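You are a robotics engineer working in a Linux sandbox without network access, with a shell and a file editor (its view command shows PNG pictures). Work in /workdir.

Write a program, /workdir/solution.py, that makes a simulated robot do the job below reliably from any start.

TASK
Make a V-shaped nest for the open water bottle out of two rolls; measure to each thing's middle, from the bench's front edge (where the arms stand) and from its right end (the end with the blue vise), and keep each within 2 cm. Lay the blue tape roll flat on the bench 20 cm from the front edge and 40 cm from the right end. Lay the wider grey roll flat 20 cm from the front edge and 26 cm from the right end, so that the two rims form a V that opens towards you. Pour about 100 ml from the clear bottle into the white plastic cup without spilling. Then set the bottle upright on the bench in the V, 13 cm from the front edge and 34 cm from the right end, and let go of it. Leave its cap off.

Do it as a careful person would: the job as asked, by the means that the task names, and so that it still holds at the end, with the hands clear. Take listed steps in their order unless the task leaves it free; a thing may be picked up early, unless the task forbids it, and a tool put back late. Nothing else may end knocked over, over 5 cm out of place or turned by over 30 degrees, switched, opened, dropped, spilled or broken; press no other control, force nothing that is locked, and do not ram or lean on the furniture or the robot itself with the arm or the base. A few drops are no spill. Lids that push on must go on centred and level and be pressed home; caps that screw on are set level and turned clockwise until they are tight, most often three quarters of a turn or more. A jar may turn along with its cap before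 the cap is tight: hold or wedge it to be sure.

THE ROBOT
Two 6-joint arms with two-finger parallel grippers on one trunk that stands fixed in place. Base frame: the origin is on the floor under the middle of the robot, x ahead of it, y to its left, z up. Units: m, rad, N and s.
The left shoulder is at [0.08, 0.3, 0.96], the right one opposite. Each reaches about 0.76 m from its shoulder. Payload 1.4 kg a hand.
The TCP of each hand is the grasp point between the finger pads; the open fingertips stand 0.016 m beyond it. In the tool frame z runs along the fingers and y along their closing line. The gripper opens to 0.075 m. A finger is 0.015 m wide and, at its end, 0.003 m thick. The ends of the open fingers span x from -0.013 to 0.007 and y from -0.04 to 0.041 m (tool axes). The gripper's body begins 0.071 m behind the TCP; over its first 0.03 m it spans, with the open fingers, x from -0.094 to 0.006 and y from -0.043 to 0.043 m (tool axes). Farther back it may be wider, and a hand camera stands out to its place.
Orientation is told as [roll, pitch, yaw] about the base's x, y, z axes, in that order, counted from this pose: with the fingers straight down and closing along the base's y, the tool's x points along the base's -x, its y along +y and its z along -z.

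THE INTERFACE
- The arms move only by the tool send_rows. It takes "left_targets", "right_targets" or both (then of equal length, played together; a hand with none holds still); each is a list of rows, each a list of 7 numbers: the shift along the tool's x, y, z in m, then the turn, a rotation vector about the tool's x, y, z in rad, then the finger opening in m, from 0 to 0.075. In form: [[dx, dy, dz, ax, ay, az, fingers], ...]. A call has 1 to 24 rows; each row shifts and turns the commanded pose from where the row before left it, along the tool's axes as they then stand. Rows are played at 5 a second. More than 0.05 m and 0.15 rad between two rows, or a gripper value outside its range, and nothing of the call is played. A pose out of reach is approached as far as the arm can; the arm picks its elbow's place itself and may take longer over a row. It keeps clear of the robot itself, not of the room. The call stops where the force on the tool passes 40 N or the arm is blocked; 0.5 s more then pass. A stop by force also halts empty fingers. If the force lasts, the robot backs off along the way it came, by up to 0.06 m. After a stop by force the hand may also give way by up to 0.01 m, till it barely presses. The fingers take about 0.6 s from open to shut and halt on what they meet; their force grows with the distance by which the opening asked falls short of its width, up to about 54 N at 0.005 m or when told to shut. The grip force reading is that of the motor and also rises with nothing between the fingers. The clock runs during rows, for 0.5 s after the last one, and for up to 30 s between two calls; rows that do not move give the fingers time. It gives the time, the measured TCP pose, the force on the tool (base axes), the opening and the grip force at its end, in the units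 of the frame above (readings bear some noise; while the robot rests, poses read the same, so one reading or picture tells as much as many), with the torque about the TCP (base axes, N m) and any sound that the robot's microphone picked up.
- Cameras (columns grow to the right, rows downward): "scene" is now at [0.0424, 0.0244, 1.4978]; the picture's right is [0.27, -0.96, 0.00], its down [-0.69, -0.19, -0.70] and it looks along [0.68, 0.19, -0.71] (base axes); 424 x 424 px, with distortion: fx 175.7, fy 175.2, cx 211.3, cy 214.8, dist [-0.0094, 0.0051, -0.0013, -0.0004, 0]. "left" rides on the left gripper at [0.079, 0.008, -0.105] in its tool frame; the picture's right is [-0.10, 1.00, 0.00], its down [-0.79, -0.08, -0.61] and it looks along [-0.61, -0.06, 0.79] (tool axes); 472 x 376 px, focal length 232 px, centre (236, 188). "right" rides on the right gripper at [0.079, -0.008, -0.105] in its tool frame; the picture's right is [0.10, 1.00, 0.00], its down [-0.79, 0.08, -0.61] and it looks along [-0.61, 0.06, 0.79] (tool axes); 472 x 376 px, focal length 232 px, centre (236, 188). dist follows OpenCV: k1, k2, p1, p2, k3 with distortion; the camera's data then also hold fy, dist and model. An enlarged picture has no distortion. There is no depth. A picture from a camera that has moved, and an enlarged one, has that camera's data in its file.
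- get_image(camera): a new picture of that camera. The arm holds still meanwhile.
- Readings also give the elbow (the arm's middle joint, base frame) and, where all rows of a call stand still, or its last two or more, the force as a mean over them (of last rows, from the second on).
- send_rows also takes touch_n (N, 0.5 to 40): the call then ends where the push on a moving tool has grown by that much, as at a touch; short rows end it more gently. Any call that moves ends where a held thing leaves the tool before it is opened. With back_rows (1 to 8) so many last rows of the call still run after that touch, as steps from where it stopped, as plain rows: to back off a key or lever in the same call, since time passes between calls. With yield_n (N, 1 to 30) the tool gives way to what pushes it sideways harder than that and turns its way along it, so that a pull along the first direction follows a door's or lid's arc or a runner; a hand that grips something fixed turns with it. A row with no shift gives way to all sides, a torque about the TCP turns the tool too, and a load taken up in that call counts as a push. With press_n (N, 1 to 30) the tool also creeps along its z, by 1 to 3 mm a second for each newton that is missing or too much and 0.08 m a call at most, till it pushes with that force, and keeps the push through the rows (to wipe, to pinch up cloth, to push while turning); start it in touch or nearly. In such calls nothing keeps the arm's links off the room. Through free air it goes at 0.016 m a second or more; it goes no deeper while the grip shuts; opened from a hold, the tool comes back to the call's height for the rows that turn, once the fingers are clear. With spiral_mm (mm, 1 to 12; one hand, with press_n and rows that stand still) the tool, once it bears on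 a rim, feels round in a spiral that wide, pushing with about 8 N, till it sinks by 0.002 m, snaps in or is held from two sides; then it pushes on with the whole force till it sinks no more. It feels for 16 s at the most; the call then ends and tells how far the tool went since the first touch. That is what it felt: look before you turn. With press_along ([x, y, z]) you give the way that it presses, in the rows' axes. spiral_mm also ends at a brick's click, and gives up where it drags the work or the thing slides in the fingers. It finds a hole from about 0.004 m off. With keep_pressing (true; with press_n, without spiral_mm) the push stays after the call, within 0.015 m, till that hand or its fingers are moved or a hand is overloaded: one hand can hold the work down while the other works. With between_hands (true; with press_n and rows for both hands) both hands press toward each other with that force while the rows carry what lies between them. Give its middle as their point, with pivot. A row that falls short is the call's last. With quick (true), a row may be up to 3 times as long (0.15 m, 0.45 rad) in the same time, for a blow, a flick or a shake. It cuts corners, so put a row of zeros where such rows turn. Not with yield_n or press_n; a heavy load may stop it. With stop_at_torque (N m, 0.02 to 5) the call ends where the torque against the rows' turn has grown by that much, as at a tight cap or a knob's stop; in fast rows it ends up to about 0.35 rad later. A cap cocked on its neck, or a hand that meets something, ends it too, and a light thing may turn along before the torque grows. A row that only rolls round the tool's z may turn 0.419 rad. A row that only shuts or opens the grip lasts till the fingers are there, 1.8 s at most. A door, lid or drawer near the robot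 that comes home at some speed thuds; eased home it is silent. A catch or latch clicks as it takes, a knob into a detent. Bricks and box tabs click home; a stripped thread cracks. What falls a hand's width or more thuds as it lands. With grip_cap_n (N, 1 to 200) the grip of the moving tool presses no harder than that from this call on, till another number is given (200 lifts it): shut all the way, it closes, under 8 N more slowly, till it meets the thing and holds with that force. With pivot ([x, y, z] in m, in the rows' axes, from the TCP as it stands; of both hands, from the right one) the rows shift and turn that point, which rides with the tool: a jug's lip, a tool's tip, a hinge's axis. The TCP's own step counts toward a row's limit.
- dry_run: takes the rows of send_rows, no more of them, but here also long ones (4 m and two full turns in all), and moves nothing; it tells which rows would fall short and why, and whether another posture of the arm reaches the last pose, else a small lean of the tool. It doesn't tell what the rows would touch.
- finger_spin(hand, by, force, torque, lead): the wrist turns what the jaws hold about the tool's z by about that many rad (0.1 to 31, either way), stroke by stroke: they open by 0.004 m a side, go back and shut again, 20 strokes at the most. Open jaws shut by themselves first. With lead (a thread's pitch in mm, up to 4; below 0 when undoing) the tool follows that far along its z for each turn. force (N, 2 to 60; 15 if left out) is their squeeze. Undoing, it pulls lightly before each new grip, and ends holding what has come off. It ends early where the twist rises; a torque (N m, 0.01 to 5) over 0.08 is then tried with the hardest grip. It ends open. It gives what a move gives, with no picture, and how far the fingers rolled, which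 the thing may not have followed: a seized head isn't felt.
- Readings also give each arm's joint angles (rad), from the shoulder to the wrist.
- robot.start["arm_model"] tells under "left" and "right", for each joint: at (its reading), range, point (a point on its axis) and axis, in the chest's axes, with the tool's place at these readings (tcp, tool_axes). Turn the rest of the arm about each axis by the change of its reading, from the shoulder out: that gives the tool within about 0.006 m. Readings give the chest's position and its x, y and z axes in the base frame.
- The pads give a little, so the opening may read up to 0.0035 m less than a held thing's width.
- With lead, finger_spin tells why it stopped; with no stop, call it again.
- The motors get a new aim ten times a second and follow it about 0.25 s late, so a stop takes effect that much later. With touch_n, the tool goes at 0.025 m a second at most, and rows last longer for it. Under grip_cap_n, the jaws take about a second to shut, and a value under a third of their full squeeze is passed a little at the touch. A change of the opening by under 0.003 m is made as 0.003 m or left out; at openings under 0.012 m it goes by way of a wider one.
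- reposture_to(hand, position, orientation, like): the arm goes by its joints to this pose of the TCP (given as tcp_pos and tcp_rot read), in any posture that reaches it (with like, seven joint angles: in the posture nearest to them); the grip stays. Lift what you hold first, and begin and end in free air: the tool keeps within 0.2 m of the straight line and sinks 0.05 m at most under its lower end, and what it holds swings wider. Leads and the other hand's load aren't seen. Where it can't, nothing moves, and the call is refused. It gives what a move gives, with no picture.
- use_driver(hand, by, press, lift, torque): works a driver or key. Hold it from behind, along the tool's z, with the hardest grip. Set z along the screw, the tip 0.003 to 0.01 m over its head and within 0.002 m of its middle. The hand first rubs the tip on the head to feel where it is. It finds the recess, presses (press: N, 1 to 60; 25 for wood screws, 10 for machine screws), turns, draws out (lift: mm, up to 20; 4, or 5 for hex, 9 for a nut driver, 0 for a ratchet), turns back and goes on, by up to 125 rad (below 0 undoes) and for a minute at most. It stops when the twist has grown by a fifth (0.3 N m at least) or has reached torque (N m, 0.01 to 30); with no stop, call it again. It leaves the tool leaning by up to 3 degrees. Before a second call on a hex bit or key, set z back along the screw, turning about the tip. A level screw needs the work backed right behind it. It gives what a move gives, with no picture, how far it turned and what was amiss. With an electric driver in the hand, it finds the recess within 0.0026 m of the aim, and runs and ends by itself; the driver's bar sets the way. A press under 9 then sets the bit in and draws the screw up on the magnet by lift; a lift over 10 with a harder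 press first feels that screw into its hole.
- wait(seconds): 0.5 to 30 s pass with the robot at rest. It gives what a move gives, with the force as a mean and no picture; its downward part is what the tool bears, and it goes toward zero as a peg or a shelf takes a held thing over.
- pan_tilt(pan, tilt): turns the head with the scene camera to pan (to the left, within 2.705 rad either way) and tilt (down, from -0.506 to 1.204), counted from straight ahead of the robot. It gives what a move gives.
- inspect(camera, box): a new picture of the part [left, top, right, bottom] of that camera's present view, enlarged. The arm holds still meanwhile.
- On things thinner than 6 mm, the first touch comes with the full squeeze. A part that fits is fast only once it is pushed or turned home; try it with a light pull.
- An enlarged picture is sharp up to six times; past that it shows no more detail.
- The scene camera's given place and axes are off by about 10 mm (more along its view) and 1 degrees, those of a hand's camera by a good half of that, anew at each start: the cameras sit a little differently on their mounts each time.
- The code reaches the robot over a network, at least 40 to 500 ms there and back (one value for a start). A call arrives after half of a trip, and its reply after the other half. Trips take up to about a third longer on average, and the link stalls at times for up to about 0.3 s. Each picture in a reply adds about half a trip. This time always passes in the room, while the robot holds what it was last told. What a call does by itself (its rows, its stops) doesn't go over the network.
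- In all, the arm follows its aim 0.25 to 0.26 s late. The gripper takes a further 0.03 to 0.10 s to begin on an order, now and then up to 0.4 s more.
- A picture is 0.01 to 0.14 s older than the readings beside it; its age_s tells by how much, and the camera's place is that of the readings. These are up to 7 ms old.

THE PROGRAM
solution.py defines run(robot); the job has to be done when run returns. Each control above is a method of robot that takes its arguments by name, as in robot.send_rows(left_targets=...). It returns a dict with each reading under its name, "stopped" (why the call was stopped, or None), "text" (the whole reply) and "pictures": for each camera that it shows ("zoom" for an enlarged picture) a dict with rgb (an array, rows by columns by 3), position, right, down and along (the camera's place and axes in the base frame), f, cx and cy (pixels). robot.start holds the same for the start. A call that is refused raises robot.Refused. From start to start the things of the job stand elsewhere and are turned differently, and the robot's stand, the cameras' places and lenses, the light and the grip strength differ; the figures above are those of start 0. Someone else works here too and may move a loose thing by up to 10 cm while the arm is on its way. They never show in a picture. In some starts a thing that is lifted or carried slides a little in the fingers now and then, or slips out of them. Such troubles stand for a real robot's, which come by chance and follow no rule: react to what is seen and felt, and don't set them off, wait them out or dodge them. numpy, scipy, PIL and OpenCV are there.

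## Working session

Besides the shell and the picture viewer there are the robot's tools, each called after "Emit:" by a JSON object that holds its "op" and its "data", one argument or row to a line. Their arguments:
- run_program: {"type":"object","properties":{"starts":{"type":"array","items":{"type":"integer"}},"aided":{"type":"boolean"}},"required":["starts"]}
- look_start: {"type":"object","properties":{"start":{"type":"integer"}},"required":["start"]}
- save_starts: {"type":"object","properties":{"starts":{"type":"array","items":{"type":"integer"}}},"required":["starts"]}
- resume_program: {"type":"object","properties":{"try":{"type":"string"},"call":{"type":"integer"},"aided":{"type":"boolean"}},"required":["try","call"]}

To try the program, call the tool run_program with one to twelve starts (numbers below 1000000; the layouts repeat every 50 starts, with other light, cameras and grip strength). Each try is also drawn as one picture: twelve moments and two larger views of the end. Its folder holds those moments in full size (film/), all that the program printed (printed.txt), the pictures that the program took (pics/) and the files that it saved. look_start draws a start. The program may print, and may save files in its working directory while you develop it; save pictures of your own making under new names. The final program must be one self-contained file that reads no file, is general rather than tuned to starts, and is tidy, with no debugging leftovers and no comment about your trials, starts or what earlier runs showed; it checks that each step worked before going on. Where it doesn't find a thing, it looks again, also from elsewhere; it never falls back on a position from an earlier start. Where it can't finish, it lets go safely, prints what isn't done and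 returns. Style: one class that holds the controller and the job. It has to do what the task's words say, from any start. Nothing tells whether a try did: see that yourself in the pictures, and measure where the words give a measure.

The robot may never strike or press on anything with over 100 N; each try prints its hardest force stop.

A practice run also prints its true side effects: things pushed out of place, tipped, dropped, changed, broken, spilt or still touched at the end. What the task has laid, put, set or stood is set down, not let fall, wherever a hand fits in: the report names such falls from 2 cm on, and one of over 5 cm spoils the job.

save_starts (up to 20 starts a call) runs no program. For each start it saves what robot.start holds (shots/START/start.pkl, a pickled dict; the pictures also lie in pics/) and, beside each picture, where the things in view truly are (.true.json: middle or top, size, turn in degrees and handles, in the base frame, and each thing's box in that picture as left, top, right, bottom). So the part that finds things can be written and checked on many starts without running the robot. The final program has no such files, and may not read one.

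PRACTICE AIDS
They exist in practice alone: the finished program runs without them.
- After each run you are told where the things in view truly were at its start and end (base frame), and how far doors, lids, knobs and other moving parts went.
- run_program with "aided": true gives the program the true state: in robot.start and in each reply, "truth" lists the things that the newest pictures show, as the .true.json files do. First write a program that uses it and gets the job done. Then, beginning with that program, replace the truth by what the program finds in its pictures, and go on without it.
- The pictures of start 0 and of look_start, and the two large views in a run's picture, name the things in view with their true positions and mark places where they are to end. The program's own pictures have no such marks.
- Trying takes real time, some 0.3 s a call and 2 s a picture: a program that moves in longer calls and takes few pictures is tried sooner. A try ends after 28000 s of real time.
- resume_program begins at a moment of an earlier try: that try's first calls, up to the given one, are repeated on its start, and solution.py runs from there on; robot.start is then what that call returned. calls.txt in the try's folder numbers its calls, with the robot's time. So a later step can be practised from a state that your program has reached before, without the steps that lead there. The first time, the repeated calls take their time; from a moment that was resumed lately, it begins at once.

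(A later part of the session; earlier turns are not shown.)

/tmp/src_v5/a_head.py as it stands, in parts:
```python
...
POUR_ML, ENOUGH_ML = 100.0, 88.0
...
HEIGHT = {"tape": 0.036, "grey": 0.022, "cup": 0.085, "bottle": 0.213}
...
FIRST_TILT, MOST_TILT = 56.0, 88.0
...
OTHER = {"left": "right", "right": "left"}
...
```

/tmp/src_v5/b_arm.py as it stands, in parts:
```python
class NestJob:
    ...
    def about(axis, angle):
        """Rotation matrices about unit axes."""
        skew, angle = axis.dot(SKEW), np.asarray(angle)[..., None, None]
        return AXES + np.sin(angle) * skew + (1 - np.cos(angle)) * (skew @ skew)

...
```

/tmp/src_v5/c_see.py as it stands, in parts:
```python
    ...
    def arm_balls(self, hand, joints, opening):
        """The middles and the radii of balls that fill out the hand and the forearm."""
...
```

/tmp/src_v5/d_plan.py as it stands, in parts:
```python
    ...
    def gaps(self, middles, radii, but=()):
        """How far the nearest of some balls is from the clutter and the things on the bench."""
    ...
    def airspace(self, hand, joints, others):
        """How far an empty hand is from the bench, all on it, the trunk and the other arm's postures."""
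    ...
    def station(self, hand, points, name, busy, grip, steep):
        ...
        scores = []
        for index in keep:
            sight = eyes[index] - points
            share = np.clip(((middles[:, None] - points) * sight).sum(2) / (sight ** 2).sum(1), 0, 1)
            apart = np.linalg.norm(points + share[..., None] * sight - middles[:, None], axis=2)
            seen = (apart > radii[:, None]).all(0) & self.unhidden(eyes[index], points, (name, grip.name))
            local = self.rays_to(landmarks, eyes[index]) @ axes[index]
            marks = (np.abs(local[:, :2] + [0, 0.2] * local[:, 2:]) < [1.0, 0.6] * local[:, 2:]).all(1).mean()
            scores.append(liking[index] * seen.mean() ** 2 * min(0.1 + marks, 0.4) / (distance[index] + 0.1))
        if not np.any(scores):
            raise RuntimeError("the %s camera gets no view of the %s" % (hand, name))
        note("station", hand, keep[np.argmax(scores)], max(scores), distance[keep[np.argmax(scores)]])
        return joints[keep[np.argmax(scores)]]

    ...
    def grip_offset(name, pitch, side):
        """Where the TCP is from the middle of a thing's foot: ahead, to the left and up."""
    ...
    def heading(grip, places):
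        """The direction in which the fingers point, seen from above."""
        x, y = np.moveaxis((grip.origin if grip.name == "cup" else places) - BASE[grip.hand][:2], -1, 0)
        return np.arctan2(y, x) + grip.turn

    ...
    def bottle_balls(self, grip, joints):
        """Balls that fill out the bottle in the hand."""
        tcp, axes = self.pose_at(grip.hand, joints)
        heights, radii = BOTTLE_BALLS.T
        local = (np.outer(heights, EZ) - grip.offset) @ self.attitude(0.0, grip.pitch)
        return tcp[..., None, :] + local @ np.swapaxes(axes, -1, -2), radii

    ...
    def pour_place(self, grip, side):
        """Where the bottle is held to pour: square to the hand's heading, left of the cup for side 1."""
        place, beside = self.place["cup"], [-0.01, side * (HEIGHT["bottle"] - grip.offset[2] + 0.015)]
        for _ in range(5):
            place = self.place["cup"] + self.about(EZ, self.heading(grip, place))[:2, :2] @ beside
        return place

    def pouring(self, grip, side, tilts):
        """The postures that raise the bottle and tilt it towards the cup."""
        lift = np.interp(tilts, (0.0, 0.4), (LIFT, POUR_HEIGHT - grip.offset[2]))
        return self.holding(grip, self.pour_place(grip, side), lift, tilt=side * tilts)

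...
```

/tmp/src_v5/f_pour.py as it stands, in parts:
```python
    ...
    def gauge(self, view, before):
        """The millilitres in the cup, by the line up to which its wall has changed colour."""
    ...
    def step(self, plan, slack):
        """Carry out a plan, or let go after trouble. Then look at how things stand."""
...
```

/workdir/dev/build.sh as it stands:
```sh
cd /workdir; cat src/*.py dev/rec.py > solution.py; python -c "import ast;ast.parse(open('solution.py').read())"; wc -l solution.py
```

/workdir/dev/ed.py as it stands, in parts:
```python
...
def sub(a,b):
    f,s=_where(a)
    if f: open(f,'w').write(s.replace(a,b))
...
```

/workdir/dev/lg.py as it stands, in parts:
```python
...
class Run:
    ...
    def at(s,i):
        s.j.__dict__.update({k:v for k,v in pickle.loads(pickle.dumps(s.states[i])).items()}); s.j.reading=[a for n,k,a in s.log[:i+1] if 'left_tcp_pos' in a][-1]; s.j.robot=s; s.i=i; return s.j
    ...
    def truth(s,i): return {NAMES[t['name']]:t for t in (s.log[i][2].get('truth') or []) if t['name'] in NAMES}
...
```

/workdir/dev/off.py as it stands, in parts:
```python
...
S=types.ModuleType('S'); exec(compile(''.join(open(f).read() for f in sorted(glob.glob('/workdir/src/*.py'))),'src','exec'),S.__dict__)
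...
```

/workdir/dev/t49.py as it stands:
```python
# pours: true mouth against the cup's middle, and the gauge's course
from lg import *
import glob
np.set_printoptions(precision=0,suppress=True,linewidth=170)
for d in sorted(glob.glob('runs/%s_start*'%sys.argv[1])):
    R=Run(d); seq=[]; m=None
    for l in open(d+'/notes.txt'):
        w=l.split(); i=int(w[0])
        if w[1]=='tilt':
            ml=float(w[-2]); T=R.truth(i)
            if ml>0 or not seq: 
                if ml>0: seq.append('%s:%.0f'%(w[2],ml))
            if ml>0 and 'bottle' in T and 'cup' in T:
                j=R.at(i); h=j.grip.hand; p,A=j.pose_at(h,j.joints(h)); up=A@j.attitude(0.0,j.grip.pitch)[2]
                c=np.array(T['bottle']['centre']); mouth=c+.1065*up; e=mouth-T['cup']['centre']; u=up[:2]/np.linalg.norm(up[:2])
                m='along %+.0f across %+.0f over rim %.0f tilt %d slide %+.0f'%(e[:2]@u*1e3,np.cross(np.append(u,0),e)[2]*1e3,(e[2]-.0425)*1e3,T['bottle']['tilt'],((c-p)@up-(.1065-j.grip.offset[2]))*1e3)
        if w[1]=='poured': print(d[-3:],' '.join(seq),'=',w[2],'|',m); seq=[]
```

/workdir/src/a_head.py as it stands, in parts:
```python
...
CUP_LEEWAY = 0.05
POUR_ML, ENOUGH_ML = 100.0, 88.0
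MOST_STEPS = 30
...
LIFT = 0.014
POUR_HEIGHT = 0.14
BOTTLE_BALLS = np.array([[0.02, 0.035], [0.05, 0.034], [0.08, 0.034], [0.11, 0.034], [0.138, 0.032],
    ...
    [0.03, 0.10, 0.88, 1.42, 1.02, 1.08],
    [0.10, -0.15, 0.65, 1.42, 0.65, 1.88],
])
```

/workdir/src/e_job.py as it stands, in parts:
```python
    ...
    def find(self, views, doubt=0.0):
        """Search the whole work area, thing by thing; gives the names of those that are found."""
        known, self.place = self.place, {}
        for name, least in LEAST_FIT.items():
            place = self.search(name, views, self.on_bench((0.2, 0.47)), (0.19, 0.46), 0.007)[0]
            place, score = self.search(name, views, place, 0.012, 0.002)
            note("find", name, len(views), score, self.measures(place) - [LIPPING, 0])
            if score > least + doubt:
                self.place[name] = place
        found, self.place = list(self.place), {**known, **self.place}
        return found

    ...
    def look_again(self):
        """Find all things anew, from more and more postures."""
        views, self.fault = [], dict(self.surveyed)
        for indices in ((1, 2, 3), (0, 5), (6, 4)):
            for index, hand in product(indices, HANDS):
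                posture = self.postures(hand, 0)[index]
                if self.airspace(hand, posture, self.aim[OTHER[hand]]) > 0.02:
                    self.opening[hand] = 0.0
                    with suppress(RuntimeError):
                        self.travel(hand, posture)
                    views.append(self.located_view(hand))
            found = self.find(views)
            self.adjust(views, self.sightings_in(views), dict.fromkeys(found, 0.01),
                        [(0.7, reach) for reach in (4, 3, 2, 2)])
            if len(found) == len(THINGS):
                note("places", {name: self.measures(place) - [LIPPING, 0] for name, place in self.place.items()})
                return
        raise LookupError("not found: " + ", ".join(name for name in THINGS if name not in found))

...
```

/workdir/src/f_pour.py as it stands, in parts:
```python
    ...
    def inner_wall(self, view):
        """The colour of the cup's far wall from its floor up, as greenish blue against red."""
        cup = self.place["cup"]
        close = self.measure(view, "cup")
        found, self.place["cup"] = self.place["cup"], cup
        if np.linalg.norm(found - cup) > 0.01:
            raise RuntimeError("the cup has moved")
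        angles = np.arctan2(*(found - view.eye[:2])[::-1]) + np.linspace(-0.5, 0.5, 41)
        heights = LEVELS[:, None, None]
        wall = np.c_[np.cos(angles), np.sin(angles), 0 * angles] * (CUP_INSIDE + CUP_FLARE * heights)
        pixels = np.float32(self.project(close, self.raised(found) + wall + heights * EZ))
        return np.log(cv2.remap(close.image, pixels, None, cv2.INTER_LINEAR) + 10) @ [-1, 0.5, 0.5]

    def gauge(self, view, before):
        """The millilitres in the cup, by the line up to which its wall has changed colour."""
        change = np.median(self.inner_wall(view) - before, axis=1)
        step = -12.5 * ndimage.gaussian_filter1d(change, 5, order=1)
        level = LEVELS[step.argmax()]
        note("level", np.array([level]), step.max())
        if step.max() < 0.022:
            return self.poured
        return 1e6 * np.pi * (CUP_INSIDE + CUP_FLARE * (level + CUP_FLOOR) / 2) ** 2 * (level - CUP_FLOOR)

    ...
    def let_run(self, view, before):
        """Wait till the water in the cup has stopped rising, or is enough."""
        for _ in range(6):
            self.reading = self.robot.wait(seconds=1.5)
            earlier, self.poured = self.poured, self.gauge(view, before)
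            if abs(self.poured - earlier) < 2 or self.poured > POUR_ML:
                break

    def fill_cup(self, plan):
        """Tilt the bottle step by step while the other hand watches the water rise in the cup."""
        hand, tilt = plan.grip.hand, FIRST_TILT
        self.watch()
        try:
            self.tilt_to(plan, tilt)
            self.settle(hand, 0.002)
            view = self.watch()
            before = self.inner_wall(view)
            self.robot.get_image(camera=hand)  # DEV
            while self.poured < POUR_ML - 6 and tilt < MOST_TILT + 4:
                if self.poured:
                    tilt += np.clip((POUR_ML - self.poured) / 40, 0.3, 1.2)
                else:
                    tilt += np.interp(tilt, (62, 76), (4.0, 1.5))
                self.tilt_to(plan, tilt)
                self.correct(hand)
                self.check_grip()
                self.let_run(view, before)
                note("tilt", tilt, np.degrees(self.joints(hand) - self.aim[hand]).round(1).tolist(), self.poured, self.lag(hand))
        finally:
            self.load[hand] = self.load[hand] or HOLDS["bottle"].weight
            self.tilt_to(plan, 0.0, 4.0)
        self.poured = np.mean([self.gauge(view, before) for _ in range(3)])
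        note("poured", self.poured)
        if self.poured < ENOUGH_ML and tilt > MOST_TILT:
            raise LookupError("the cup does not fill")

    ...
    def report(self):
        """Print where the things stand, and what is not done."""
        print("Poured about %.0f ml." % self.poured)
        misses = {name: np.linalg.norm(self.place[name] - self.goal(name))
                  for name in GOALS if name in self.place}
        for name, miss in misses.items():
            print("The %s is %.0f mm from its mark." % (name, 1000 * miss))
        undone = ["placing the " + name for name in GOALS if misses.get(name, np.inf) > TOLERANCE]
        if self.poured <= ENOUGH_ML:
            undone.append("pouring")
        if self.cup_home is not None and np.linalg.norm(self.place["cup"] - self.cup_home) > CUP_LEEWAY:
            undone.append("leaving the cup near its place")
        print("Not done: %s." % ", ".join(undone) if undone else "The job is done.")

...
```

```bash
cd /workdir; export PYTHONPATH=dev:$PYTHONPATH OMP_NUM_THREADS=1 OPENBLAS_NUM_THREADS=1; cat dev/ed.py; cat > /tmp/e.py <<'E'
from ed import *
sub('''    [0.10, -0.15, 0.65, 1.42, 0.65, 1.88],
''','''    [0.10, -0.15, 0.65, 1.42, 0.65, 1.88],
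    [-0.10, -0.30, 1.36, 1.42, 0.00, 0.00],
''')
sub('POUR_ML, ENOUGH_ML = 100.0, 88.0','POUR_ML, ENOUGH_ML, MOST_ML = 100.0, 88.0, 120.0')
sub('''        if self.poured <= ENOUGH_ML:
            undone.append("pouring")''','''        if not ENOUGH_ML < self.poured < MOST_ML:
            undone.append("pouring about %.0f ml" % POUR_ML)''')
sub('''            if score > least + doubt:
''','''            expected = name in known and np.linalg.norm(place - known[name]) < 0.012
            if score > least * (0.7 if expected else 1.0) + doubt:
''')
sub('for indices in ((1, 2, 3), (0, 5), (6, 4)):','for indices in ((1, 2, 3), (7, 0, 5), (6, 4)):')
sub('if self.airspace(hand, posture, self.aim[OTHER[hand]]) > 0.02:','if self.airspace(hand, posture, self.aim[OTHER[hand]]) > 0.005:')
sub('[-0.01, side * (HEIGHT["bottle"] - grip.offset[2] + 0.015)]','[-0.003, side * (HEIGHT["bottle"] - grip.offset[2] + 0.004)]')
sub('''            scores.append(liking[index] * seen.mean() ** 2 * min(0.1 + marks, 0.4) / (distance[index] + 0.1))
''','''            if name != grip.name:  # the water is gauged on the cup's far wall
                liking[index] *= seen[np.argsort((sight ** 2).sum(1))[-3:]].mean() ** 2
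            scores.append(liking[index] * seen.mean() ** 2 * min(0.1 + marks, 0.4) / (distance[index] + 0.1))
''')
sub('''from its floor up, as greenish blue against red."""''','''from its floor up, as green against red.

        Water shifts that a good deal, and shadows hardly at all.
        """''')
sub('+ 10) @ [-1, 0.5, 0.5]','+ 10) @ [-1, 1, 0]')
sub('''        if step.max() < 0.022:
''','''        if min(step.max(), change[:step.argmax() + 1].max()) < 0.02:
''')
sub('''        hand, tilt = plan.grip.hand, FIRST_TILT
''','''        hand, tilt, at_first = plan.grip.hand, FIRST_TILT, self.poured
''')
sub('''        self.poured = np.mean([self.gauge(view, before) for _ in range(3)])
''','''        self.poured = at_first
        self.poured = np.median([self.gauge(view, before) for _ in range(3)])
''')
E
python /tmp/e.py; diff -r src /tmp/src_v5 | grep -c '^<'; cat dev/sim.py; cat dev/brief.py
```

```text
import glob
A,B,C,D,E,F=['/workdir/src/'+n for n in ('a_head.py','b_arm.py','c_see.py','d_plan.py','e_job.py','f_pour.py')]
def _where(a):
    hits=[(f,open(f).read()) for f in sorted(glob.glob('/workdir/src/*.py'))]; hits=[(f,s) for f,s in hits for _ in range(s.count(a))]
    if len(hits)!=1: print('!! EDIT FAILED',len(hits),'hits:',a[:90]); return None,None
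    return hits[0]
def sub(a,b):
    f,s=_where(a)
    if f: open(f,'w').write(s.replace(a,b))
def between(a,b,new):
    f,s=_where(a)
    if f:
        i=s.index(a); k=s.find(b,i+1) if b else len(s)
        if k<0: print('!! EDIT FAILED end:',b); return
        open(f,'w').write(s[:i]+new+s[k:])
20
# offline plan check on true layouts
from off import *
S.note=lambda *a:None
def make(s):
    d,V,sg,tips=pickle.load(open('dev/e100.pkl','rb')); r=Fake('runs/010_start100'); j=S.NestJob(r); T=truth(s); j.landmarks=d['landmarks']
    j.bench=np.append(T.pop('corner')-[.004,0],0); j.place={n:T[n]+[.0023*(n=='cup'),0] for n in S.THINGS}; j.cup_home=j.place['cup']
    m=np.stack(np.indices(S.MAP_SHAPE),-1)*S.MAP_STEP; occ=np.zeros(S.MAP_SHAPE,bool)
    for u0,u1,v0,v1 in((.275,.5,.68,1),(.09,.175,.79,1),(.2,.28,.72,.80),(.26,.36,0,.17),(.42,.5,.34,.52)): occ|=(m[...,0]>=u0)&(m[...,0]<=u1)&(m[...,1]>=v0)&(m[...,1]<=v1)
    for n in S.THINGS: occ&=np.linalg.norm(j.on_bench(m)-j.place[n],axis=-1)>S.RADIUS[n]+.025
    j.clutter=S.ndimage.distance_transform_edt(~occ)*S.MAP_STEP
    return j
def run(s):
    j=make(s); t=time.time(); o=[]
    for it in range(10):
        stay,slack=j.share_out()
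        if it==0: o.append('slack %.1f'%(slack*1e3))
        if len(stay)==4: break
        p=j.next_plan(stay)
        if not p: o.append('FAIL '+str(stay)); break
        g=p.grip; pour=bool(p.side)
        o.append('%s%s%s t%d p%d s%d %s c%.1f'%('POUR'*pour,g.name[0].upper(),g.hand[0],round(np.degrees(g.turn)),round(np.degrees(g.pitch)),p.side if pour else np.sign(g.offset[1]),'%d,%d'%tuple(j.measures(p.way[-1])*1e3-[4,0]),p.cost))
        j.place[g.name]=p.way[-1]
        if pour:
            j.poured=100; j.share_out()
            way=j.carry_way(g,p.way[-1],j.final['bottle'])[0]
            if way is not None and np.isfinite(j.strain(g,j.way_in(g,way[-1]),S.OPEN,()).max()): j.place['bottle']=way[-1]; o.append('ok')
    return '%d (%.0fs) '%(s,time.time()-t)+'|'.join(o)
if __name__=='__main__':
    from multiprocessing import Pool
    with Pool(2) as P:
        for l in P.imap(run,[int(a) for a in sys.argv[1:]] or range(50)): print(l,flush=True)
import sys
for l in sys.stdin:
    p=l.strip().split('|'); 
    print(p[0].replace('slack ',''),' '.join((x.split()[0].replace('POURB','P')+('@'+x.split()[4] if x[0]=='B' or (x[0]=='C' and int(x.split()[4].split(',')[0])<90) else '')+('!'+x.split()[5] if float(x.split()[5][1:])>1.6 else '')) if len(x.split())==6 else x for x in p[1:] if x!='ok'),flush=True)
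```

```bash
cd /workdir; export PYTHONPATH=dev:$PYTHONPATH OMP_NUM_THREADS=1 OPENBLAS_NUM_THREADS=1; cat > /tmp/e.py <<'E'
from ed import *
sub('''        self.poured = at_first
        self.poured = np.median([self.gauge(view, before) for _ in range(3)])
''','''        self.poured = np.median([self.gauge(view, before) or at_first for _ in range(3)])
''')
sub('''"""The millilitres in the cup, by the line up to which its wall has changed colour."""''','''"""The millilitres in the cup, by the line up to which its wall has changed colour, if it has."""''')
sub('''            return self.poured
        return 1e6''','''            return None
        return 1e6''')
sub('earlier, self.poured = self.poured, self.gauge(view, before)','earlier, self.poured = self.poured, self.gauge(view, before) or self.poured')
E
python /tmp/e.py; time python dev/sim.py > /tmp/sim_new.txt; python dev/brief.py < /tmp/sim_new.txt | cut -c1-110
```

```text
Still running in the background as job /tmp/bash_jobs.1000/44f04cd027fa (pid 8180).
```

```bash
cd /workdir; wc -l /tmp/sim_new.txt; python dev/brief.py < /tmp/sim_new.txt | cut -c1-110
```

```text
49 /tmp/sim_new.txt
0 (39s) 0.8 Bl@306,550 Cl Tl Gr FAIL ['tape', 'grey', 'cup']
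1 (23s) 12.9 Bl@45,750 Tl Gr FAIL ['tape', 'grey', 'cup']
2 (56s) 12.9 Bl@145,750 Tl!c1.8 Gr FAIL ['tape', 'grey', 'cup']
3 (4s) 5.1 Cl Tl Gr FAIL ['tape', 'grey', 'cup']
4 (49s) 5.3 Cl Bl@66,730 Tl Gr FAIL ['tape', 'grey', 'cup']
5 (31s) 11.6 Cl Br@345,310 Tl Gr FAIL ['tape', 'grey', 'cup']
6 (28s) 7.5 Cr Bl@146,750 Tl Gr FAIL ['tape', 'grey', 'cup']
7 (43s) 3.8 Bl@126,730 Cl Tl Gr FAIL ['tape', 'grey', 'cup']
8 (36s) 13.0 Br@346,310 Tl Gr FAIL ['tape', 'grey', 'cup']
9 (108s) 13.1 Bl@165,730 Cl@66,690 Tl Gr Cl FAIL ['tape', 'grey', 'cup']
10 (51s) 13.1 Br@345,390 Tl Gr FAIL ['tape', 'grey', 'cup']
11 (43s) 2.7 Cl@45,770 Tl Gr Cl FAIL ['tape', 'grey', 'cup']
12 (22s) 12.7 Cl Bl@66,710 Tl Gr FAIL ['tape', 'grey', 'cup']
13 (21s) 5.6 Cl Br@345,370 Tl Gr FAIL ['tape', 'grey', 'cup']
14 (24s) 12.4 Bl@146,730 Cl Tl Gr FAIL ['tape', 'grey', 'cup']
15 (41s) 10.4 Cl Br@345,350 Tl Gr FAIL ['tape', 'grey', 'cup']
16 (64s) 12.8 Cl Br@45,270 Tl!c1.7 Gr FAIL ['tape', 'grey', 'cup']
17 (56s) 12.4 Cl Bl@45,770 Tl!c2.1 Gr FAIL ['tape', 'grey', 'cup']
18 (50s) 13.0 Br@345,410 Tl Gr FAIL ['tape', 'grey', 'cup']
19 (53s) 7.8 Bl@126,730 Cl Tl Gr FAIL ['tape', 'grey', 'cup']
20 (37s) 8.0 Cl Br@346,310 Tl Gr FAIL ['tape', 'grey', 'cup']
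21 (42s) 12.4 Bl@66,730 Cl Tl Gr FAIL ['tape', 'grey', 'cup']
22 (68s) 12.5 Cl Br@45,270 Tl!c1.7 Gr FAIL ['tape', 'grey', 'cup']
23 (35s) 8.7 Cl Br@345,330 Tl Gr FAIL ['tape', 'grey', 'cup']
24 (78s) 12.8 Cl Br@206,49 Tl!c3.7 Gr FAIL ['tape', 'grey', 'cup']
25 (31s) 7.3 Cl Br@326,350 Tl Gr FAIL ['tape', 'grey', 'cup']
26 (29s) 12.9 Cl Bl@45,750 Tl Gr FAIL ['tape', 'grey', 'cup']
27 (41s) 12.6 Cl Br@345,350 Tl Gr FAIL ['tape', 'grey', 'cup']
28 (51s) 12.6 Cl Br@345,370 Tl Gr FAIL ['tape', 'grey', 'cup']
29 (189s) 12.6 Bl@86,730 Cl@45,250 Tl Gr!c1.9 Cl FAIL ['tape', 'grey', 'cup']
30 (84s) 2.5 Bl@106,670 Cl!c1.9 Tl Gr FAIL ['tape', 'grey', 'cup']
31 (30s) 9.9 Bl@66,730 Cl Tl Gr FAIL ['tape', 'grey', 'cup']
32 (75s) 8.2 Cl Bl@145,750 Tl!c1.8 Gr FAIL ['tape', 'grey', 'cup']
33 (35s) 12.1 Bl@66,730 Cl Tl Gr FAIL ['tape', 'grey', 'cup']
34 (59s) 13.1 Br@66,710 Tl!c3.1 Gr FAIL ['tape', 'grey', 'cup']
35 (37s) 12.8 Br@345,330 Tl Gr FAIL ['tape', 'grey', 'cup']
36 (48s) 12.9 Bl@86,730 Tl!c1.7 Gr FAIL ['tape', 'grey', 'cup']
37 (32s) 12.9 Br@346,330 Tl Gr FAIL ['tape', 'grey', 'cup']
38 (33s) 7.5 Cl Br@345,330 Tl Gr FAIL ['tape', 'grey', 'cup']
39 (23s) 7.9 Cr Bl@86,710 Tl Gr FAIL ['tape', 'grey', 'cup']
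40 (147s) 12.8 Bl@45,890 Cl Tl!c1.8 Gr Cl FAIL ['tape', 'grey', 'cup']
41 (30s) 12.9 Br@346,330 Tl Gr FAIL ['tape', 'grey', 'cup']
42 (34s) 12.5 Br@346,330 Cl Tl Gr FAIL ['tape', 'grey', 'cup']
43 (31s) 12.1 Bl@86,710 Cl Tl Gr FAIL ['tape', 'grey', 'cup']
44 (23s) 12.6 Cl Br@345,410 Tl Gr FAIL ['tape', 'grey', 'cup']
45 (27s) 6.5 Bl@66,730 Cl Tl Gr FAIL ['tape', 'grey', 'cup']
46 (70s) 7.8 Cl Bl@126,750 Tl!c1.7 Gr FAIL ['tape', 'grey', 'cup']
47 (31s) 12.7 Cl Bl@45,790 Tl Gr FAIL ['tape', 'grey', 'cup']
48 (46s) 12.5 Cl Bl@126,730 Tl Gr FAIL ['tape', 'grey', 'cup']
```

```bash
cd /workdir; export PYTHONPATH=dev:$PYTHONPATH OMP_NUM_THREADS=1 OPENBLAS_NUM_THREADS=1; cat > /tmp/q.py <<'E'
from lg import *
np.set_printoptions(precision=0,suppress=True,linewidth=190)
R=Run('024:404'); i=[int(l.split()[0]) for l in open(R.dir+'/notes.txt') if ' tilt ' in l][0]; j=R.at(i); g=j.grip
print(g.hand,np.degrees([g.turn,g.pitch]),g.offset)
t=np.radians(np.linspace(0,88,12)); print(np.degrees(t))
for pitch in (80,73,66):
  g.pitch=np.radians(pitch); g.offset=j.grip_offset('bottle',g.pitch,0); print('pitch',pitch,g.offset*1e3)
  for back,extra,H in ((.01,.015,.14),(.003,.004,.14),(.003,.004,.15),(.003,.004,.16),(.006,.005,.15)):
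    S.POUR_HEIGHT=H
    def pp(grip,side):
        place,beside=j.place['cup'],[-back,side*(.213-grip.offset[2]+extra)]
        for _ in range(5): place=j.place['cup']+j.about(S.EZ,j.heading(grip,place))[:2,:2]@beside
        return place
    j.pour_place=pp; q=j.pouring(g,1,t); m,r=j.arm_balls(g.hand,q,.0625)
    each=np.array([j.gaps(m[:,k:k+1],r[k:k+1],('bottle',)) for k in range(len(r))])
    print(back,extra,H,'hand',each.min(0)*1e3,'ball',each.min(1).argmin(),'bottle',j.gaps(*j.bottle_balls(g,q),('bottle',)).min()*1e3)
E
python /tmp/q.py
```

```text
left [ 0. 80.] [0. 0. 0.]
[ 0.  8. 16. 24. 32. 40. 48. 56. 64. 72. 80. 88.]
pitch 80 [  0.   0. 102.]
0.01 0.015 0.14 hand [54. 56. 58. 60. 59. 57. 54. 50. 43. 32. 21. 14.] ball 23 bottle 10.044610166468287
0.003 0.004 0.14 hand [45. 47. 49. 52. 49. 47. 46. 42. 36. 28. 15.  5.] ball 23 bottle 12.29711307309462
0.003 0.004 0.15 hand [45. 49. 55. 60. 56. 54. 53. 50. 45. 37. 24. 13.] ball 23 bottle 19.537839130779652
0.003 0.004 0.16 hand [45. 52. 60. 68. 64. 62. 60. 59. 55. 47. 34. 22.] ball 23 bottle 26.55861885384728
0.006 0.005 0.15 hand [46. 50. 55. 60. 58. 55. 54. 51. 46. 38. 26. 15.] ball 23 bottle 21.128209458834515
pitch 73 [ 0.  0. 86.]
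0.01 0.015 0.14 hand [56. 64. 68. 73. 71. 68. 64. 56. 45. 31. 20. 12.] ball 23 bottle 18.53824127251769
0.003 0.004 0.14 hand [50. 54. 58. 63. 61. 59. 55. 49. 40. 28. 14.  3.] ball 23 bottle 20.734578840736894
0.003 0.004 0.15 hand [50. 55. 63. 70. 67. 65. 63. 58. 49. 38. 24. 11.] ball 23 bottle 24.761171496209183
0.003 0.004 0.16 hand [50. 57. 67. 77. 74. 72. 71. 67. 58. 48. 34. 21.] ball 23 bottle 28.144881500708152
0.006 0.005 0.15 hand [51. 56. 63. 71. 68. 66. 64. 59. 51. 38. 25. 13.] ball 23 bottle 23.407170951855946
pitch 66 [ 0.  0. 75.]
0.01 0.015 0.14 hand [43. 63. 77. 82. 80. 76. 69. 59. 46. 32. 19. 11.] ball 23 bottle 16.437735057687558
0.003 0.004 0.14 hand [42. 61. 66. 72. 70. 67. 62. 53. 42. 29. 14.  2.] ball 23 bottle 20.666664357843626
0.003 0.004 0.15 hand [42. 62. 70. 78. 76. 74. 69. 62. 51. 39. 24. 11.] ball 23 bottle 21.614940591582226
0.003 0.004 0.16 hand [42. 64. 74. 85. 82. 80. 78. 70. 60. 49. 34. 20.] ball 23 bottle 22.384944036696893
0.006 0.005 0.15 hand [44. 63. 71. 79. 77. 75. 71. 63. 52. 39. 24. 12.] ball 23 bottle 20.472979892812507
```

```bash
cd /workdir; export PYTHONPATH=dev:$PYTHONPATH OMP_NUM_THREADS=1 OPENBLAS_NUM_THREADS=1; cat > /tmp/e.py <<'E'
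from ed import *
sub('[-0.003, side * (HEIGHT["bottle"] - grip.offset[2] + 0.004)]','[-0.005, side * (HEIGHT["bottle"] - grip.offset[2] + 0.005)]')
sub('POUR_HEIGHT = 0.14','POUR_HEIGHT = 0.15')
E
python /tmp/e.py; pkill -f dev/sim.py; (time timeout 570 python dev/sim.py > /tmp/sim_new.txt) 2>&1 | grep real; python dev/brief.py < /tmp/sim_new.txt | cut -c1-110
```

```text
real	9m30.047s
0 (30s) 0.8 Bl@306,550 Cl Tl Gr Pl
1 (16s) 12.9 Bl@146,750 Tl Gr Pl
2 (43s) 12.9 Bl@145,750 Tl!c1.8 Gr Pl
3 (7s) 5.1 Cl Tl Gr Pl
4 (53s) 5.3 Cl Bl@66,730 Tl Gr Pl
5 (41s) 11.6 Cl Bl@126,730 Tl Gr Pl
6 (36s) 7.5 Cr Bl@146,750 Tl Gr Pl
7 (44s) 3.8 Bl@126,730 Cl Tl Gr Pl
8 (30s) 13.0 Bl@66,730 Tl Gr Pl
9 (100s) 13.1 Bl@165,730 Cl@66,690 Tl Gr Cl Pl
10 (41s) 13.1 Br@345,390 Tl Gr Pl!c1.9
11 (61s) 2.7 Cl@45,770 Tl Gr Cl Pl
12 (44s) 12.7 Cl Bl@66,710 Tl Gr Pl
13 (43s) 5.6 Cl Bl@45,250 Tl Gr Pl
14 (38s) 12.4 Bl@146,730 Cl Tl Gr Pl
15 (35s) 10.4 Cl Br@45,270 Tl Gr Pl
16 (99s) 12.8 Cl Br@45,270 Tl!c1.7 Gr Pl
17 (58s) 12.4 Cl Bl@146,750 Tl!c2.1 Gr Pl
18 (98s) 13.0 Bl@45,270 Tl Gr Pl
19 (76s) 7.8 Bl@126,730 Cl Tl Gr Pl
20 (61s) 8.0 Cl Bl@146,730 Tl Gr Pl
21 (39s) 12.4 Bl@66,730 Cl Tl Gr Pl
```

```bash
cd /workdir; export PYTHONPATH=dev:$PYTHONPATH OMP_NUM_THREADS=1 OPENBLAS_NUM_THREADS=1; cat > /tmp/q.py <<'E'
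from off import *
o=[]
for s in range(50):
    T=truth(s); c=T['cup']+[.0023,0]-T['corner']-[.2,.4]; o.append((np.linalg.norm(c)*1e3,s,c*1e3))
for d,s,c in sorted(o,key=lambda a:a[0])[:8]: print(s,'%.1f'%d,c.round(1))
E
python /tmp/q.py; cat runs/018_start200/printed.txt; grep -E "places" runs/018_start200/notes.txt | sed -n '1p;$p'
```

```text
3 21.3 [21.3  0. ]
0 28.6 [24.3 15. ]
11 34.0 [ 1.3 34. ]
7 38.5 [29.3 25. ]
30 42.3 [41.3 -9. ]
4 42.7 [17.3 39. ]
13 44.8 [30.3 33. ]
45 47.2 [23.3 41. ]
Starting over with the tape: the tape is not where it was.
Starting over with the cup: something is in the fingers' way at the cup.
Poured about 102 ml.
The tape is 19 mm from its mark.
The grey is 2 mm from its mark.
The bottle is 18 mm from its mark.
The job is done.
23 places bottle=[96.5,420.2] tape=[192.3,613.7] grey=[155.4,163.8] cup=[222.9,416.2]
1755 places bottle=[116.2,328.4] tape=[183.9,389.8] grey=[199.3,258.1] cup=[256.3,450.1]
```

```bash
cd /workdir; export PYTHONPATH=dev:$PYTHONPATH; cp -r src /tmp/src_v6; sh dev/build.sh; python -c "import ast;ast.parse(open('solution.py').read())"
```

```text
1596 solution.py
```

Emit:
{"op": "run_program", "data": {
  "starts": [424,426,435],
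  "aided": true
}}

```text
start 424: the program ran to its end; ended at 955 s after 633 calls; force stops 0; side effects: none; picture: runs/025_start424/film.png
truly, at the start (base frame, m): painter's tape roll middle [0.67, 0.27, 0.878], turned -90.0 degrees; main bench top top [0.6, 0.35, 0.86], turned -90.0 degrees; edge banding roll middle [0.629, -0.183, 0.871], turned -103.0 degrees; water bottle middle [0.545, 0.057, 0.966], turned -169.0 degrees; empty mixing cup middle [0.66, 0.126, 0.903], turned 137.0 degrees; oak flooring sample middle [0.6, 0.52, 0.871], turned -90.0 degrees; main bench middle drawer middle [0.651, 0.35, 0.719], slid to 0.0 (shut 0.0, open 0.36); lid middle [0.7, 0.41, 0.866], turned -90.0 degrees; main bench right drawer middle [0.651, -0.077, 0.719], slid to 0.0 (shut 0.0, open 0.36); moisture meter middle [0.77, -0.257, 0.874], turned -90.0 degrees; oak filler block middle [0.79, 0.41, 0.88], turned -90.0 degrees
truly, at the end (base frame, m): painter's tape roll middle [0.679, 0.038, 0.878], turned -105.0 degrees; main bench top top [0.6, 0.35, 0.86], turned -90.0 degrees; edge banding roll middle [0.667, -0.094, 0.871], turned -98.0 degrees; water bottle middle [0.592, -0.009, 0.966], turned -167.0 degrees; empty mixing cup middle [0.664, 0.145, 0.903], turned 146.0 degrees
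truly, parts that move: main bench middle drawer slides from 0 (shut) to 360 (open) mm: 0 at the start, 0 to 0 on the way, 0 at the end; main bench right drawer slides from 0 (shut) to 360 (open) mm: 0 at the start, 0 to 0 on the way, 0 at the end; moisture meter button slides from 0 (shut) to 4 (open) mm: -0 at the start, -0 to -0 on the way, -0 at the end; main bench left drawer slides from 0 (shut) to 360 (open) mm: 0 at the start, 0 to 0 on the way, 0 at the end; right cleat screw slides from 0 (shut) to 20 (open) mm: 0 at the start, 0 to 0 on the way, 0 at the end; light tester voltage dial turns from 0 (shut) to 60 (open) degrees: 0 at the start, 0 to 0 on the way, 0 at the end; left cleat screw slides from 0 (shut) to 20 (open) mm: 0 at the start, 0 to 0 on the way, 0 at the end
Poured about 99 ml.
The tape is 15 mm from its mark.
The grey is 6 mm from its mark.
The bottle is 7 mm from its mark.
The job is done.

start 426: the program ran to its end; ended at 927 s after 554 calls; force stops 0; side effects: none; picture: runs/025_start426/film.png
truly, at the start (base frame, m): painter's tape roll middle [0.603, 0.26, 0.878], turned 84.0 degrees; main bench top top [0.55, 0.3, 0.86], turned -90.0 degrees; edge banding roll middle [0.573, -0.303, 0.871], turned -179.0 degrees; water bottle middle [0.461, 0.212, 0.966], turned 76.0 degrees; empty mixing cup middle [0.588, 0.073, 0.903], turned 156.0 degrees; oak flooring sample middle [0.55, 0.47, 0.871], turned -90.0 degrees; main bench right drawer middle [0.601, -0.127, 0.719], slid to 0.0 (shut 0.0, open 0.36); moisture meter middle [0.72, -0.307, 0.874], turned -90.0 degrees; moisture meter button middle [0.72, -0.265, 0.893], slid to -0.0 (shut 0.0, open 0.004); main bench middle drawer middle [0.601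, 0.3, 0.719], slid to 0.0 (shut 0.0, open 0.36); lid middle [0.65, 0.36, 0.866], turned -90.0 degrees; oak filler block middle [0.74, 0.36, 0.88], turned -90.0 degrees
truly, at the end (base frame, m): painter's tape roll middle [0.629, -0.006, 0.878], turned 61.0 degrees; main bench top top [0.55, 0.3, 0.86], turned -90.0 degrees; edge banding roll middle [0.627, -0.144, 0.871], turned -164.0 degrees; water bottle middle [0.549, -0.064, 0.966], turned 52.0 degrees; empty mixing cup middle [0.581, 0.095, 0.903], turned 152.0 degrees
truly, parts that move: main bench right drawer slides from 0 (shut) to 360 (open) mm: 0 at the start, 0 to 0 on the way, 0 at the end; moisture meter button slides from 0 (shut) to 4 (open) mm: -0 at the start, -0 to -0 on the way, -0 at the end; main bench middle drawer slides from 0 (shut) to 360 (open) mm: 0 at the start, 0 to 0 on the way, 0 at the end; right cleat screw slides from 0 (shut) to 20 (open) mm: 0 at the start, 0 to 0 on the way, 0 at the end; left cleat screw slides from 0 (shut) to 20 (open) mm: 0 at the start, 0 to 0 on the way, 0 at the end; main bench left drawer slides from 0 (shut) to 360 (open) mm: 0 at the start, 0 to 0 on the way, 0 at the end
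Starting over with the bottle: the bottle is not where it was.
Poured about 105 ml.
The tape is 11 mm from its mark.
The grey is 7 mm from its mark.
The bottle is 5 mm from its mark.
The job is done.

start 435: the program ran to its end; ended at 1062 s after 550 calls; force stops 0; side effects: none; picture: runs/025_start435/film.png
truly, at the start (base frame, m): painter's tape roll middle [0.57, 0.22, 0.878], turned -90.0 degrees; main bench top top [0.5, 0.3, 0.86], turned -90.0 degrees; edge banding roll middle [0.53, -0.3, 0.871], turned -90.0 degrees; water bottle middle [0.411, 0.026, 0.966], turned 47.0 degrees; empty mixing cup middle [0.583, 0.09, 0.903], turned 50.0 degrees; oak flooring sample middle [0.5, 0.47, 0.871], turned -90.0 degrees; lid middle [0.6, 0.36, 0.866], turned -90.0 degrees; main bench middle drawer middle [0.551, 0.3, 0.719], slid to 0.0 (shut 0.0, open 0.36); moisture meter middle [0.67, -0.307, 0.874], turned -90.0 degrees; moisture meter button middle [0.67, -0.265, 0.893], slid to -0.0 (shut 0.0, open 0.004); main bench right drawer middle [0.551, -0.127, 0.719], slid to 0.0 (shut 0.0, open 0.36); oak filler block middle [0.69, 0.36, 0.88], turned -90.0 degrees; right cleat screw middle [0.69, 0.52, 0.913], slid to 0.0 (shut 0.0, open 0.02); brass knob middle [0.79, 0.39, 0.875], turned -90.0 degrees; hanging cleat middle [0.69, 0.58, 0.879], turned -90.0 degrees; sample drawer front middle [0.5, 0.7, 0.873], turned -90.0 degrees
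truly, at the end (base frame, m): painter's tape roll middle [0.575, -0.007, 0.878], turned -120.0 degrees; main bench top top [0.5, 0.3, 0.86], turned -90.0 degrees; edge banding roll middle [0.575, -0.146, 0.871], turned -75.0 degrees; water bottle middle [0.491, -0.065, 0.966], turned 43.0 degrees; empty mixing cup middle [0.583, 0.09, 0.903], turned 50.0 degrees
truly, parts that move: main bench middle drawer slides from 0 (shut) to 360 (open) mm: 0 at the start, 0 to 0 on the way, 0 at the end; moisture meter button slides from 0 (shut) to 4 (open) mm: -0 at the start, -0 to -0 on the way, -0 at the end; main bench right drawer slides from 0 (shut) to 360 (open) mm: 0 at the start, 0 to 0 on the way, 0 at the end; right cleat screw slides from 0 (shut) to 20 (open) mm: 0 at the start, 0 to 0 on the way, 0 at the end; light tester voltage dial turns from 0 (shut) to 60 (open) degrees: 0 at the start, 0 to 0 on the way, 0 at the end
Starting over with the tape: the tape is not where it was.
Starting over with the bottle: stopped in row 2 (left hand): the held thing left the tool; the commanded pose is now the measured one.
Starting over with the grey: stopped in row 4 (right hand): the held thing left the tool; the commanded pose is now the measured one.
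Poured about 101 ml.
The tape is 8 mm from its mark.
The grey is 8 mm from its mark.
The bottle is 11 mm from its mark.
The job is done.
```

```bash
cd /workdir; export PYTHONPATH=dev:$PYTHONPATH OMP_NUM_THREADS=1 OPENBLAS_NUM_THREADS=1; python dev/t49.py 025; grep -E "MOVE|POUR|TROUBLE|places" runs/025_start435/notes.txt | cut -c1-130; for s in 424 426 435; do grep " level " runs/025_start$s/notes.txt | awk '{printf "%s ",substr($4,1,5)}'; echo; done; grep " find " runs/025_start*/notes.txt | awk '{t["bottle"]=.38;t["tape"]=.55;t["grey"]=.52;t["cup"]=.35; if($4>2 && $5<t[$3]+.1) print}' | sed 's/runs.//;s/.notes.txt//'; cat runs/025_start*/notes.txt | grep "find bottle" | awk '{print $4}' | sort | uniq -c
```

```text
424 75.11:21 76.31:42 77.51:49 78.71:67 79.54:91 79.84:92 80.14:99 = 99.16 | along -10 across -6 over rim 86 tilt 80 slide -6
426 79.77:23 80.97:69 81.74:76 82.34:91 82.64:92 82.94:101 = 105.5 | along +0 across -4 over rim 75 tilt 84 slide +9
435 82.77:43 83.97:75 84.59:99 = 101.3 | along -8 across -4 over rim 81 tilt 84 slide +3
26 places bottle=[39.2,425.9] tape=[199.2,622.6] grey=[158.5,98.5] cup=[212.2,491.4]
26 MOVE bottle left [0.0,80.0] 0 [39.2,425.9,46.0,230.0] 0.3897
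88 places bottle=[48.2,227.7] tape=[199.7,623.0] grey=[159.0,98.3] cup=[212.4,491.5]
88 MOVE tape left [-24.0,42.0] -0.045 [199.7,623.0,202.8,389.1] 1.138
98 TROUBLE the tape is not where it was
122 places bottle=[48.3,227.7] tape=[293.8,625.0] grey=[159.1,98.3] cup=[213.0,492.1]
122 MOVE tape left [-24.0,48.0] -0.045 [293.8,625.0,203.0,389.4] 1.826
216 places bottle=[48.2,227.9] tape=[204.3,393.8] grey=[159.0,98.2] cup=[212.9,490.6]
216 MOVE bottle left [0.0,80.0] 0 [48.2,227.9,46.0,290.0] 0.08503
241 TROUBLE stopped in row 2 (left hand): the held thing left the tool; the commanded pose is now the measured one
266 places bottle=[43.9,229.7] tape=[204.2,393.8] grey=[159.0,98.4] cup=[212.8,490.7]
266 MOVE grey right [24.0,40.0] -0.048 [159.0,98.4,202.3,254.5] 2.208
294 TROUBLE stopped in row 4 (right hand): the held thing left the tool; the commanded pose is now the measured one
319 places bottle=[43.9,229.9] tape=[204.2,393.8] grey=[171.7,161.1] cup=[213.0,490.7]
319 MOVE grey right [12.0,32.0] -0.048 [171.7,161.1,202.3,254.5] 2.408
378 places bottle=[44.0,229.9] tape=[204.1,393.5] grey=[204.0,252.8] cup=[212.5,490.6]
378 POUR left [-12.0,80.0] 1 True
550 places bottle=[120.3,334.2] tape=[204.0,393.5] grey=[203.7,252.6] cup=[212.7,490.4]
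0.004 0.003 0.007 0.010 0.013 0.034 0.025 0.034 0.045 0.057 0.054 0.058 0.060 0.060 0.058 0.060 0.059 0.060 0.059 0.061 0.062 0.064 0.066 0.066 0.067 0.067 0.066 0.066 0.072 0.077 0.077 0.078 
0.002 0.002 0.002 0.003 0.002 0.002 0.002 0.003 0.024 0.034 0.025 0.047 0.061 0.059 0.063 0.064 0.078 0.072 0.074 0.078 0.071 0.071 0.072 0.079 0.071 0.086 0.087 0.085 
0.004 0.003 0.003 0.003 0.004 0.008 0.004 0.004 0.005 0.006 0.033 0.054 0.052 0.040 0.057 0.055 0.062 0.059 0.065 0.062 0.061 0.063 0.072 0.073 0.073 
      3 14
      4 2
      7 5
     12 6
```

View /workdir/runs/025_start435/film.png

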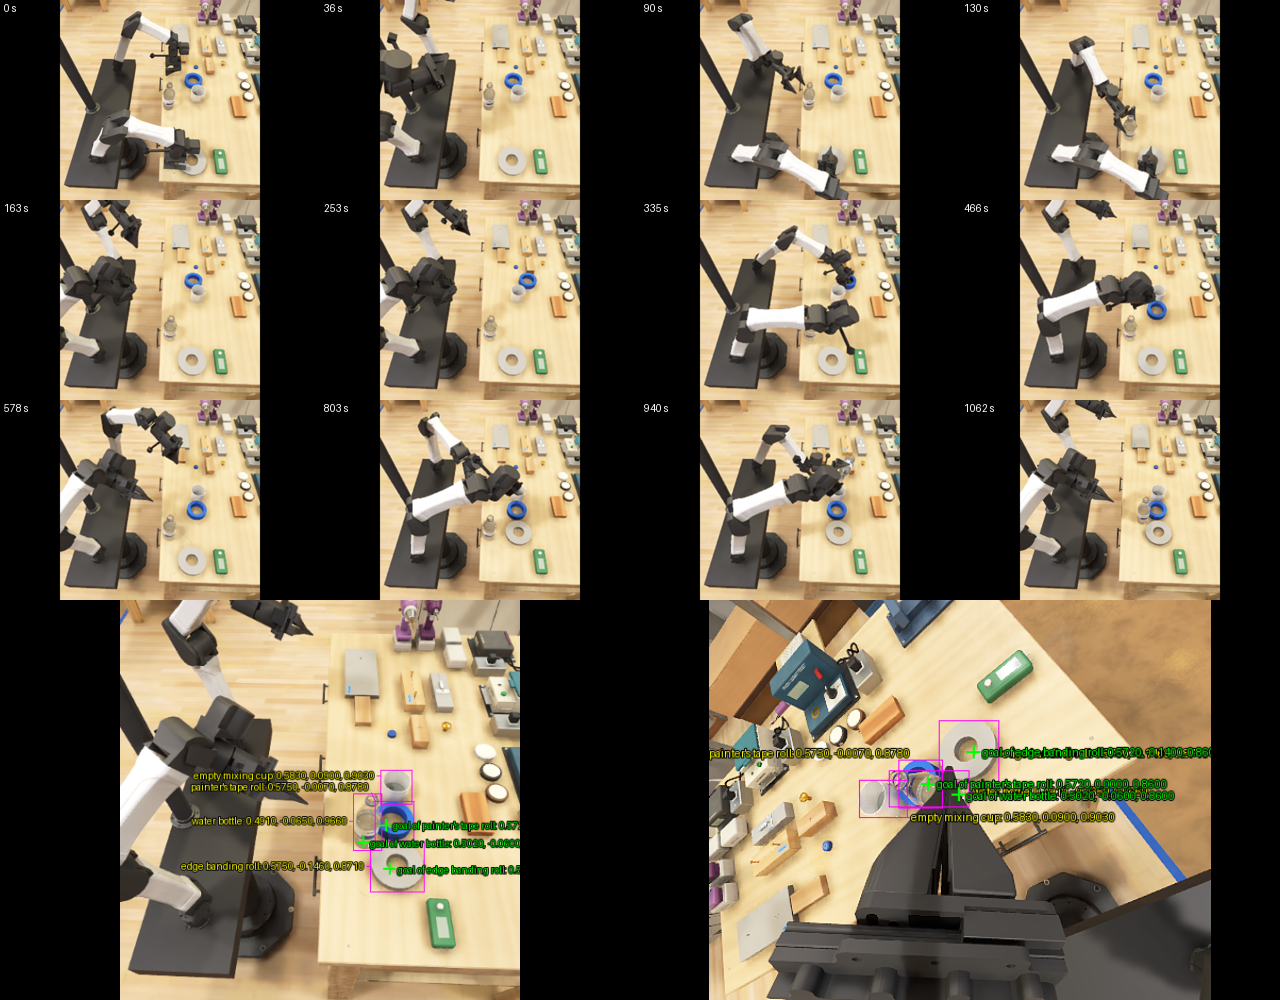

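```bash
cd /workdir; export PYTHONPATH=dev:$PYTHONPATH; python dev/final.py; tail -12 solution.py; grep -nE "note\(|DEV|traceback|open\(|pickle|truth" solution.py; cp solution.py /tmp/final_v6.py; python - <<'E'
import numpy as np
r=np.random.default_rng(20261226); o=[]
while len(o)<12:
    n=int(r.integers(1000,1000000))
    if n%50 not in [k%50 for k in o]: o.append(n)
print(o,[k%50 for k in o])
E
```

```text
1549 lines
                if not plan:
                    raise LookupError("no way was found to go on")
                self.step(plan, slack)
        except (RuntimeError, LookupError, ValueError, cv2.error, self.robot.Refused) as trouble:
            print("Giving up: %s." % trouble)
            with suppress(self.robot.Refused):
                self.break_off()
        self.report()


def run(robot):
    NestJob(robot).work()
[284041, 379995, 402005, 975898, 518090, 55794, 214947, 728132, 630669, 341774, 623214, 229922] [41, 45, 5, 48, 40, 44, 47, 32, 19, 24, 14, 22]
```

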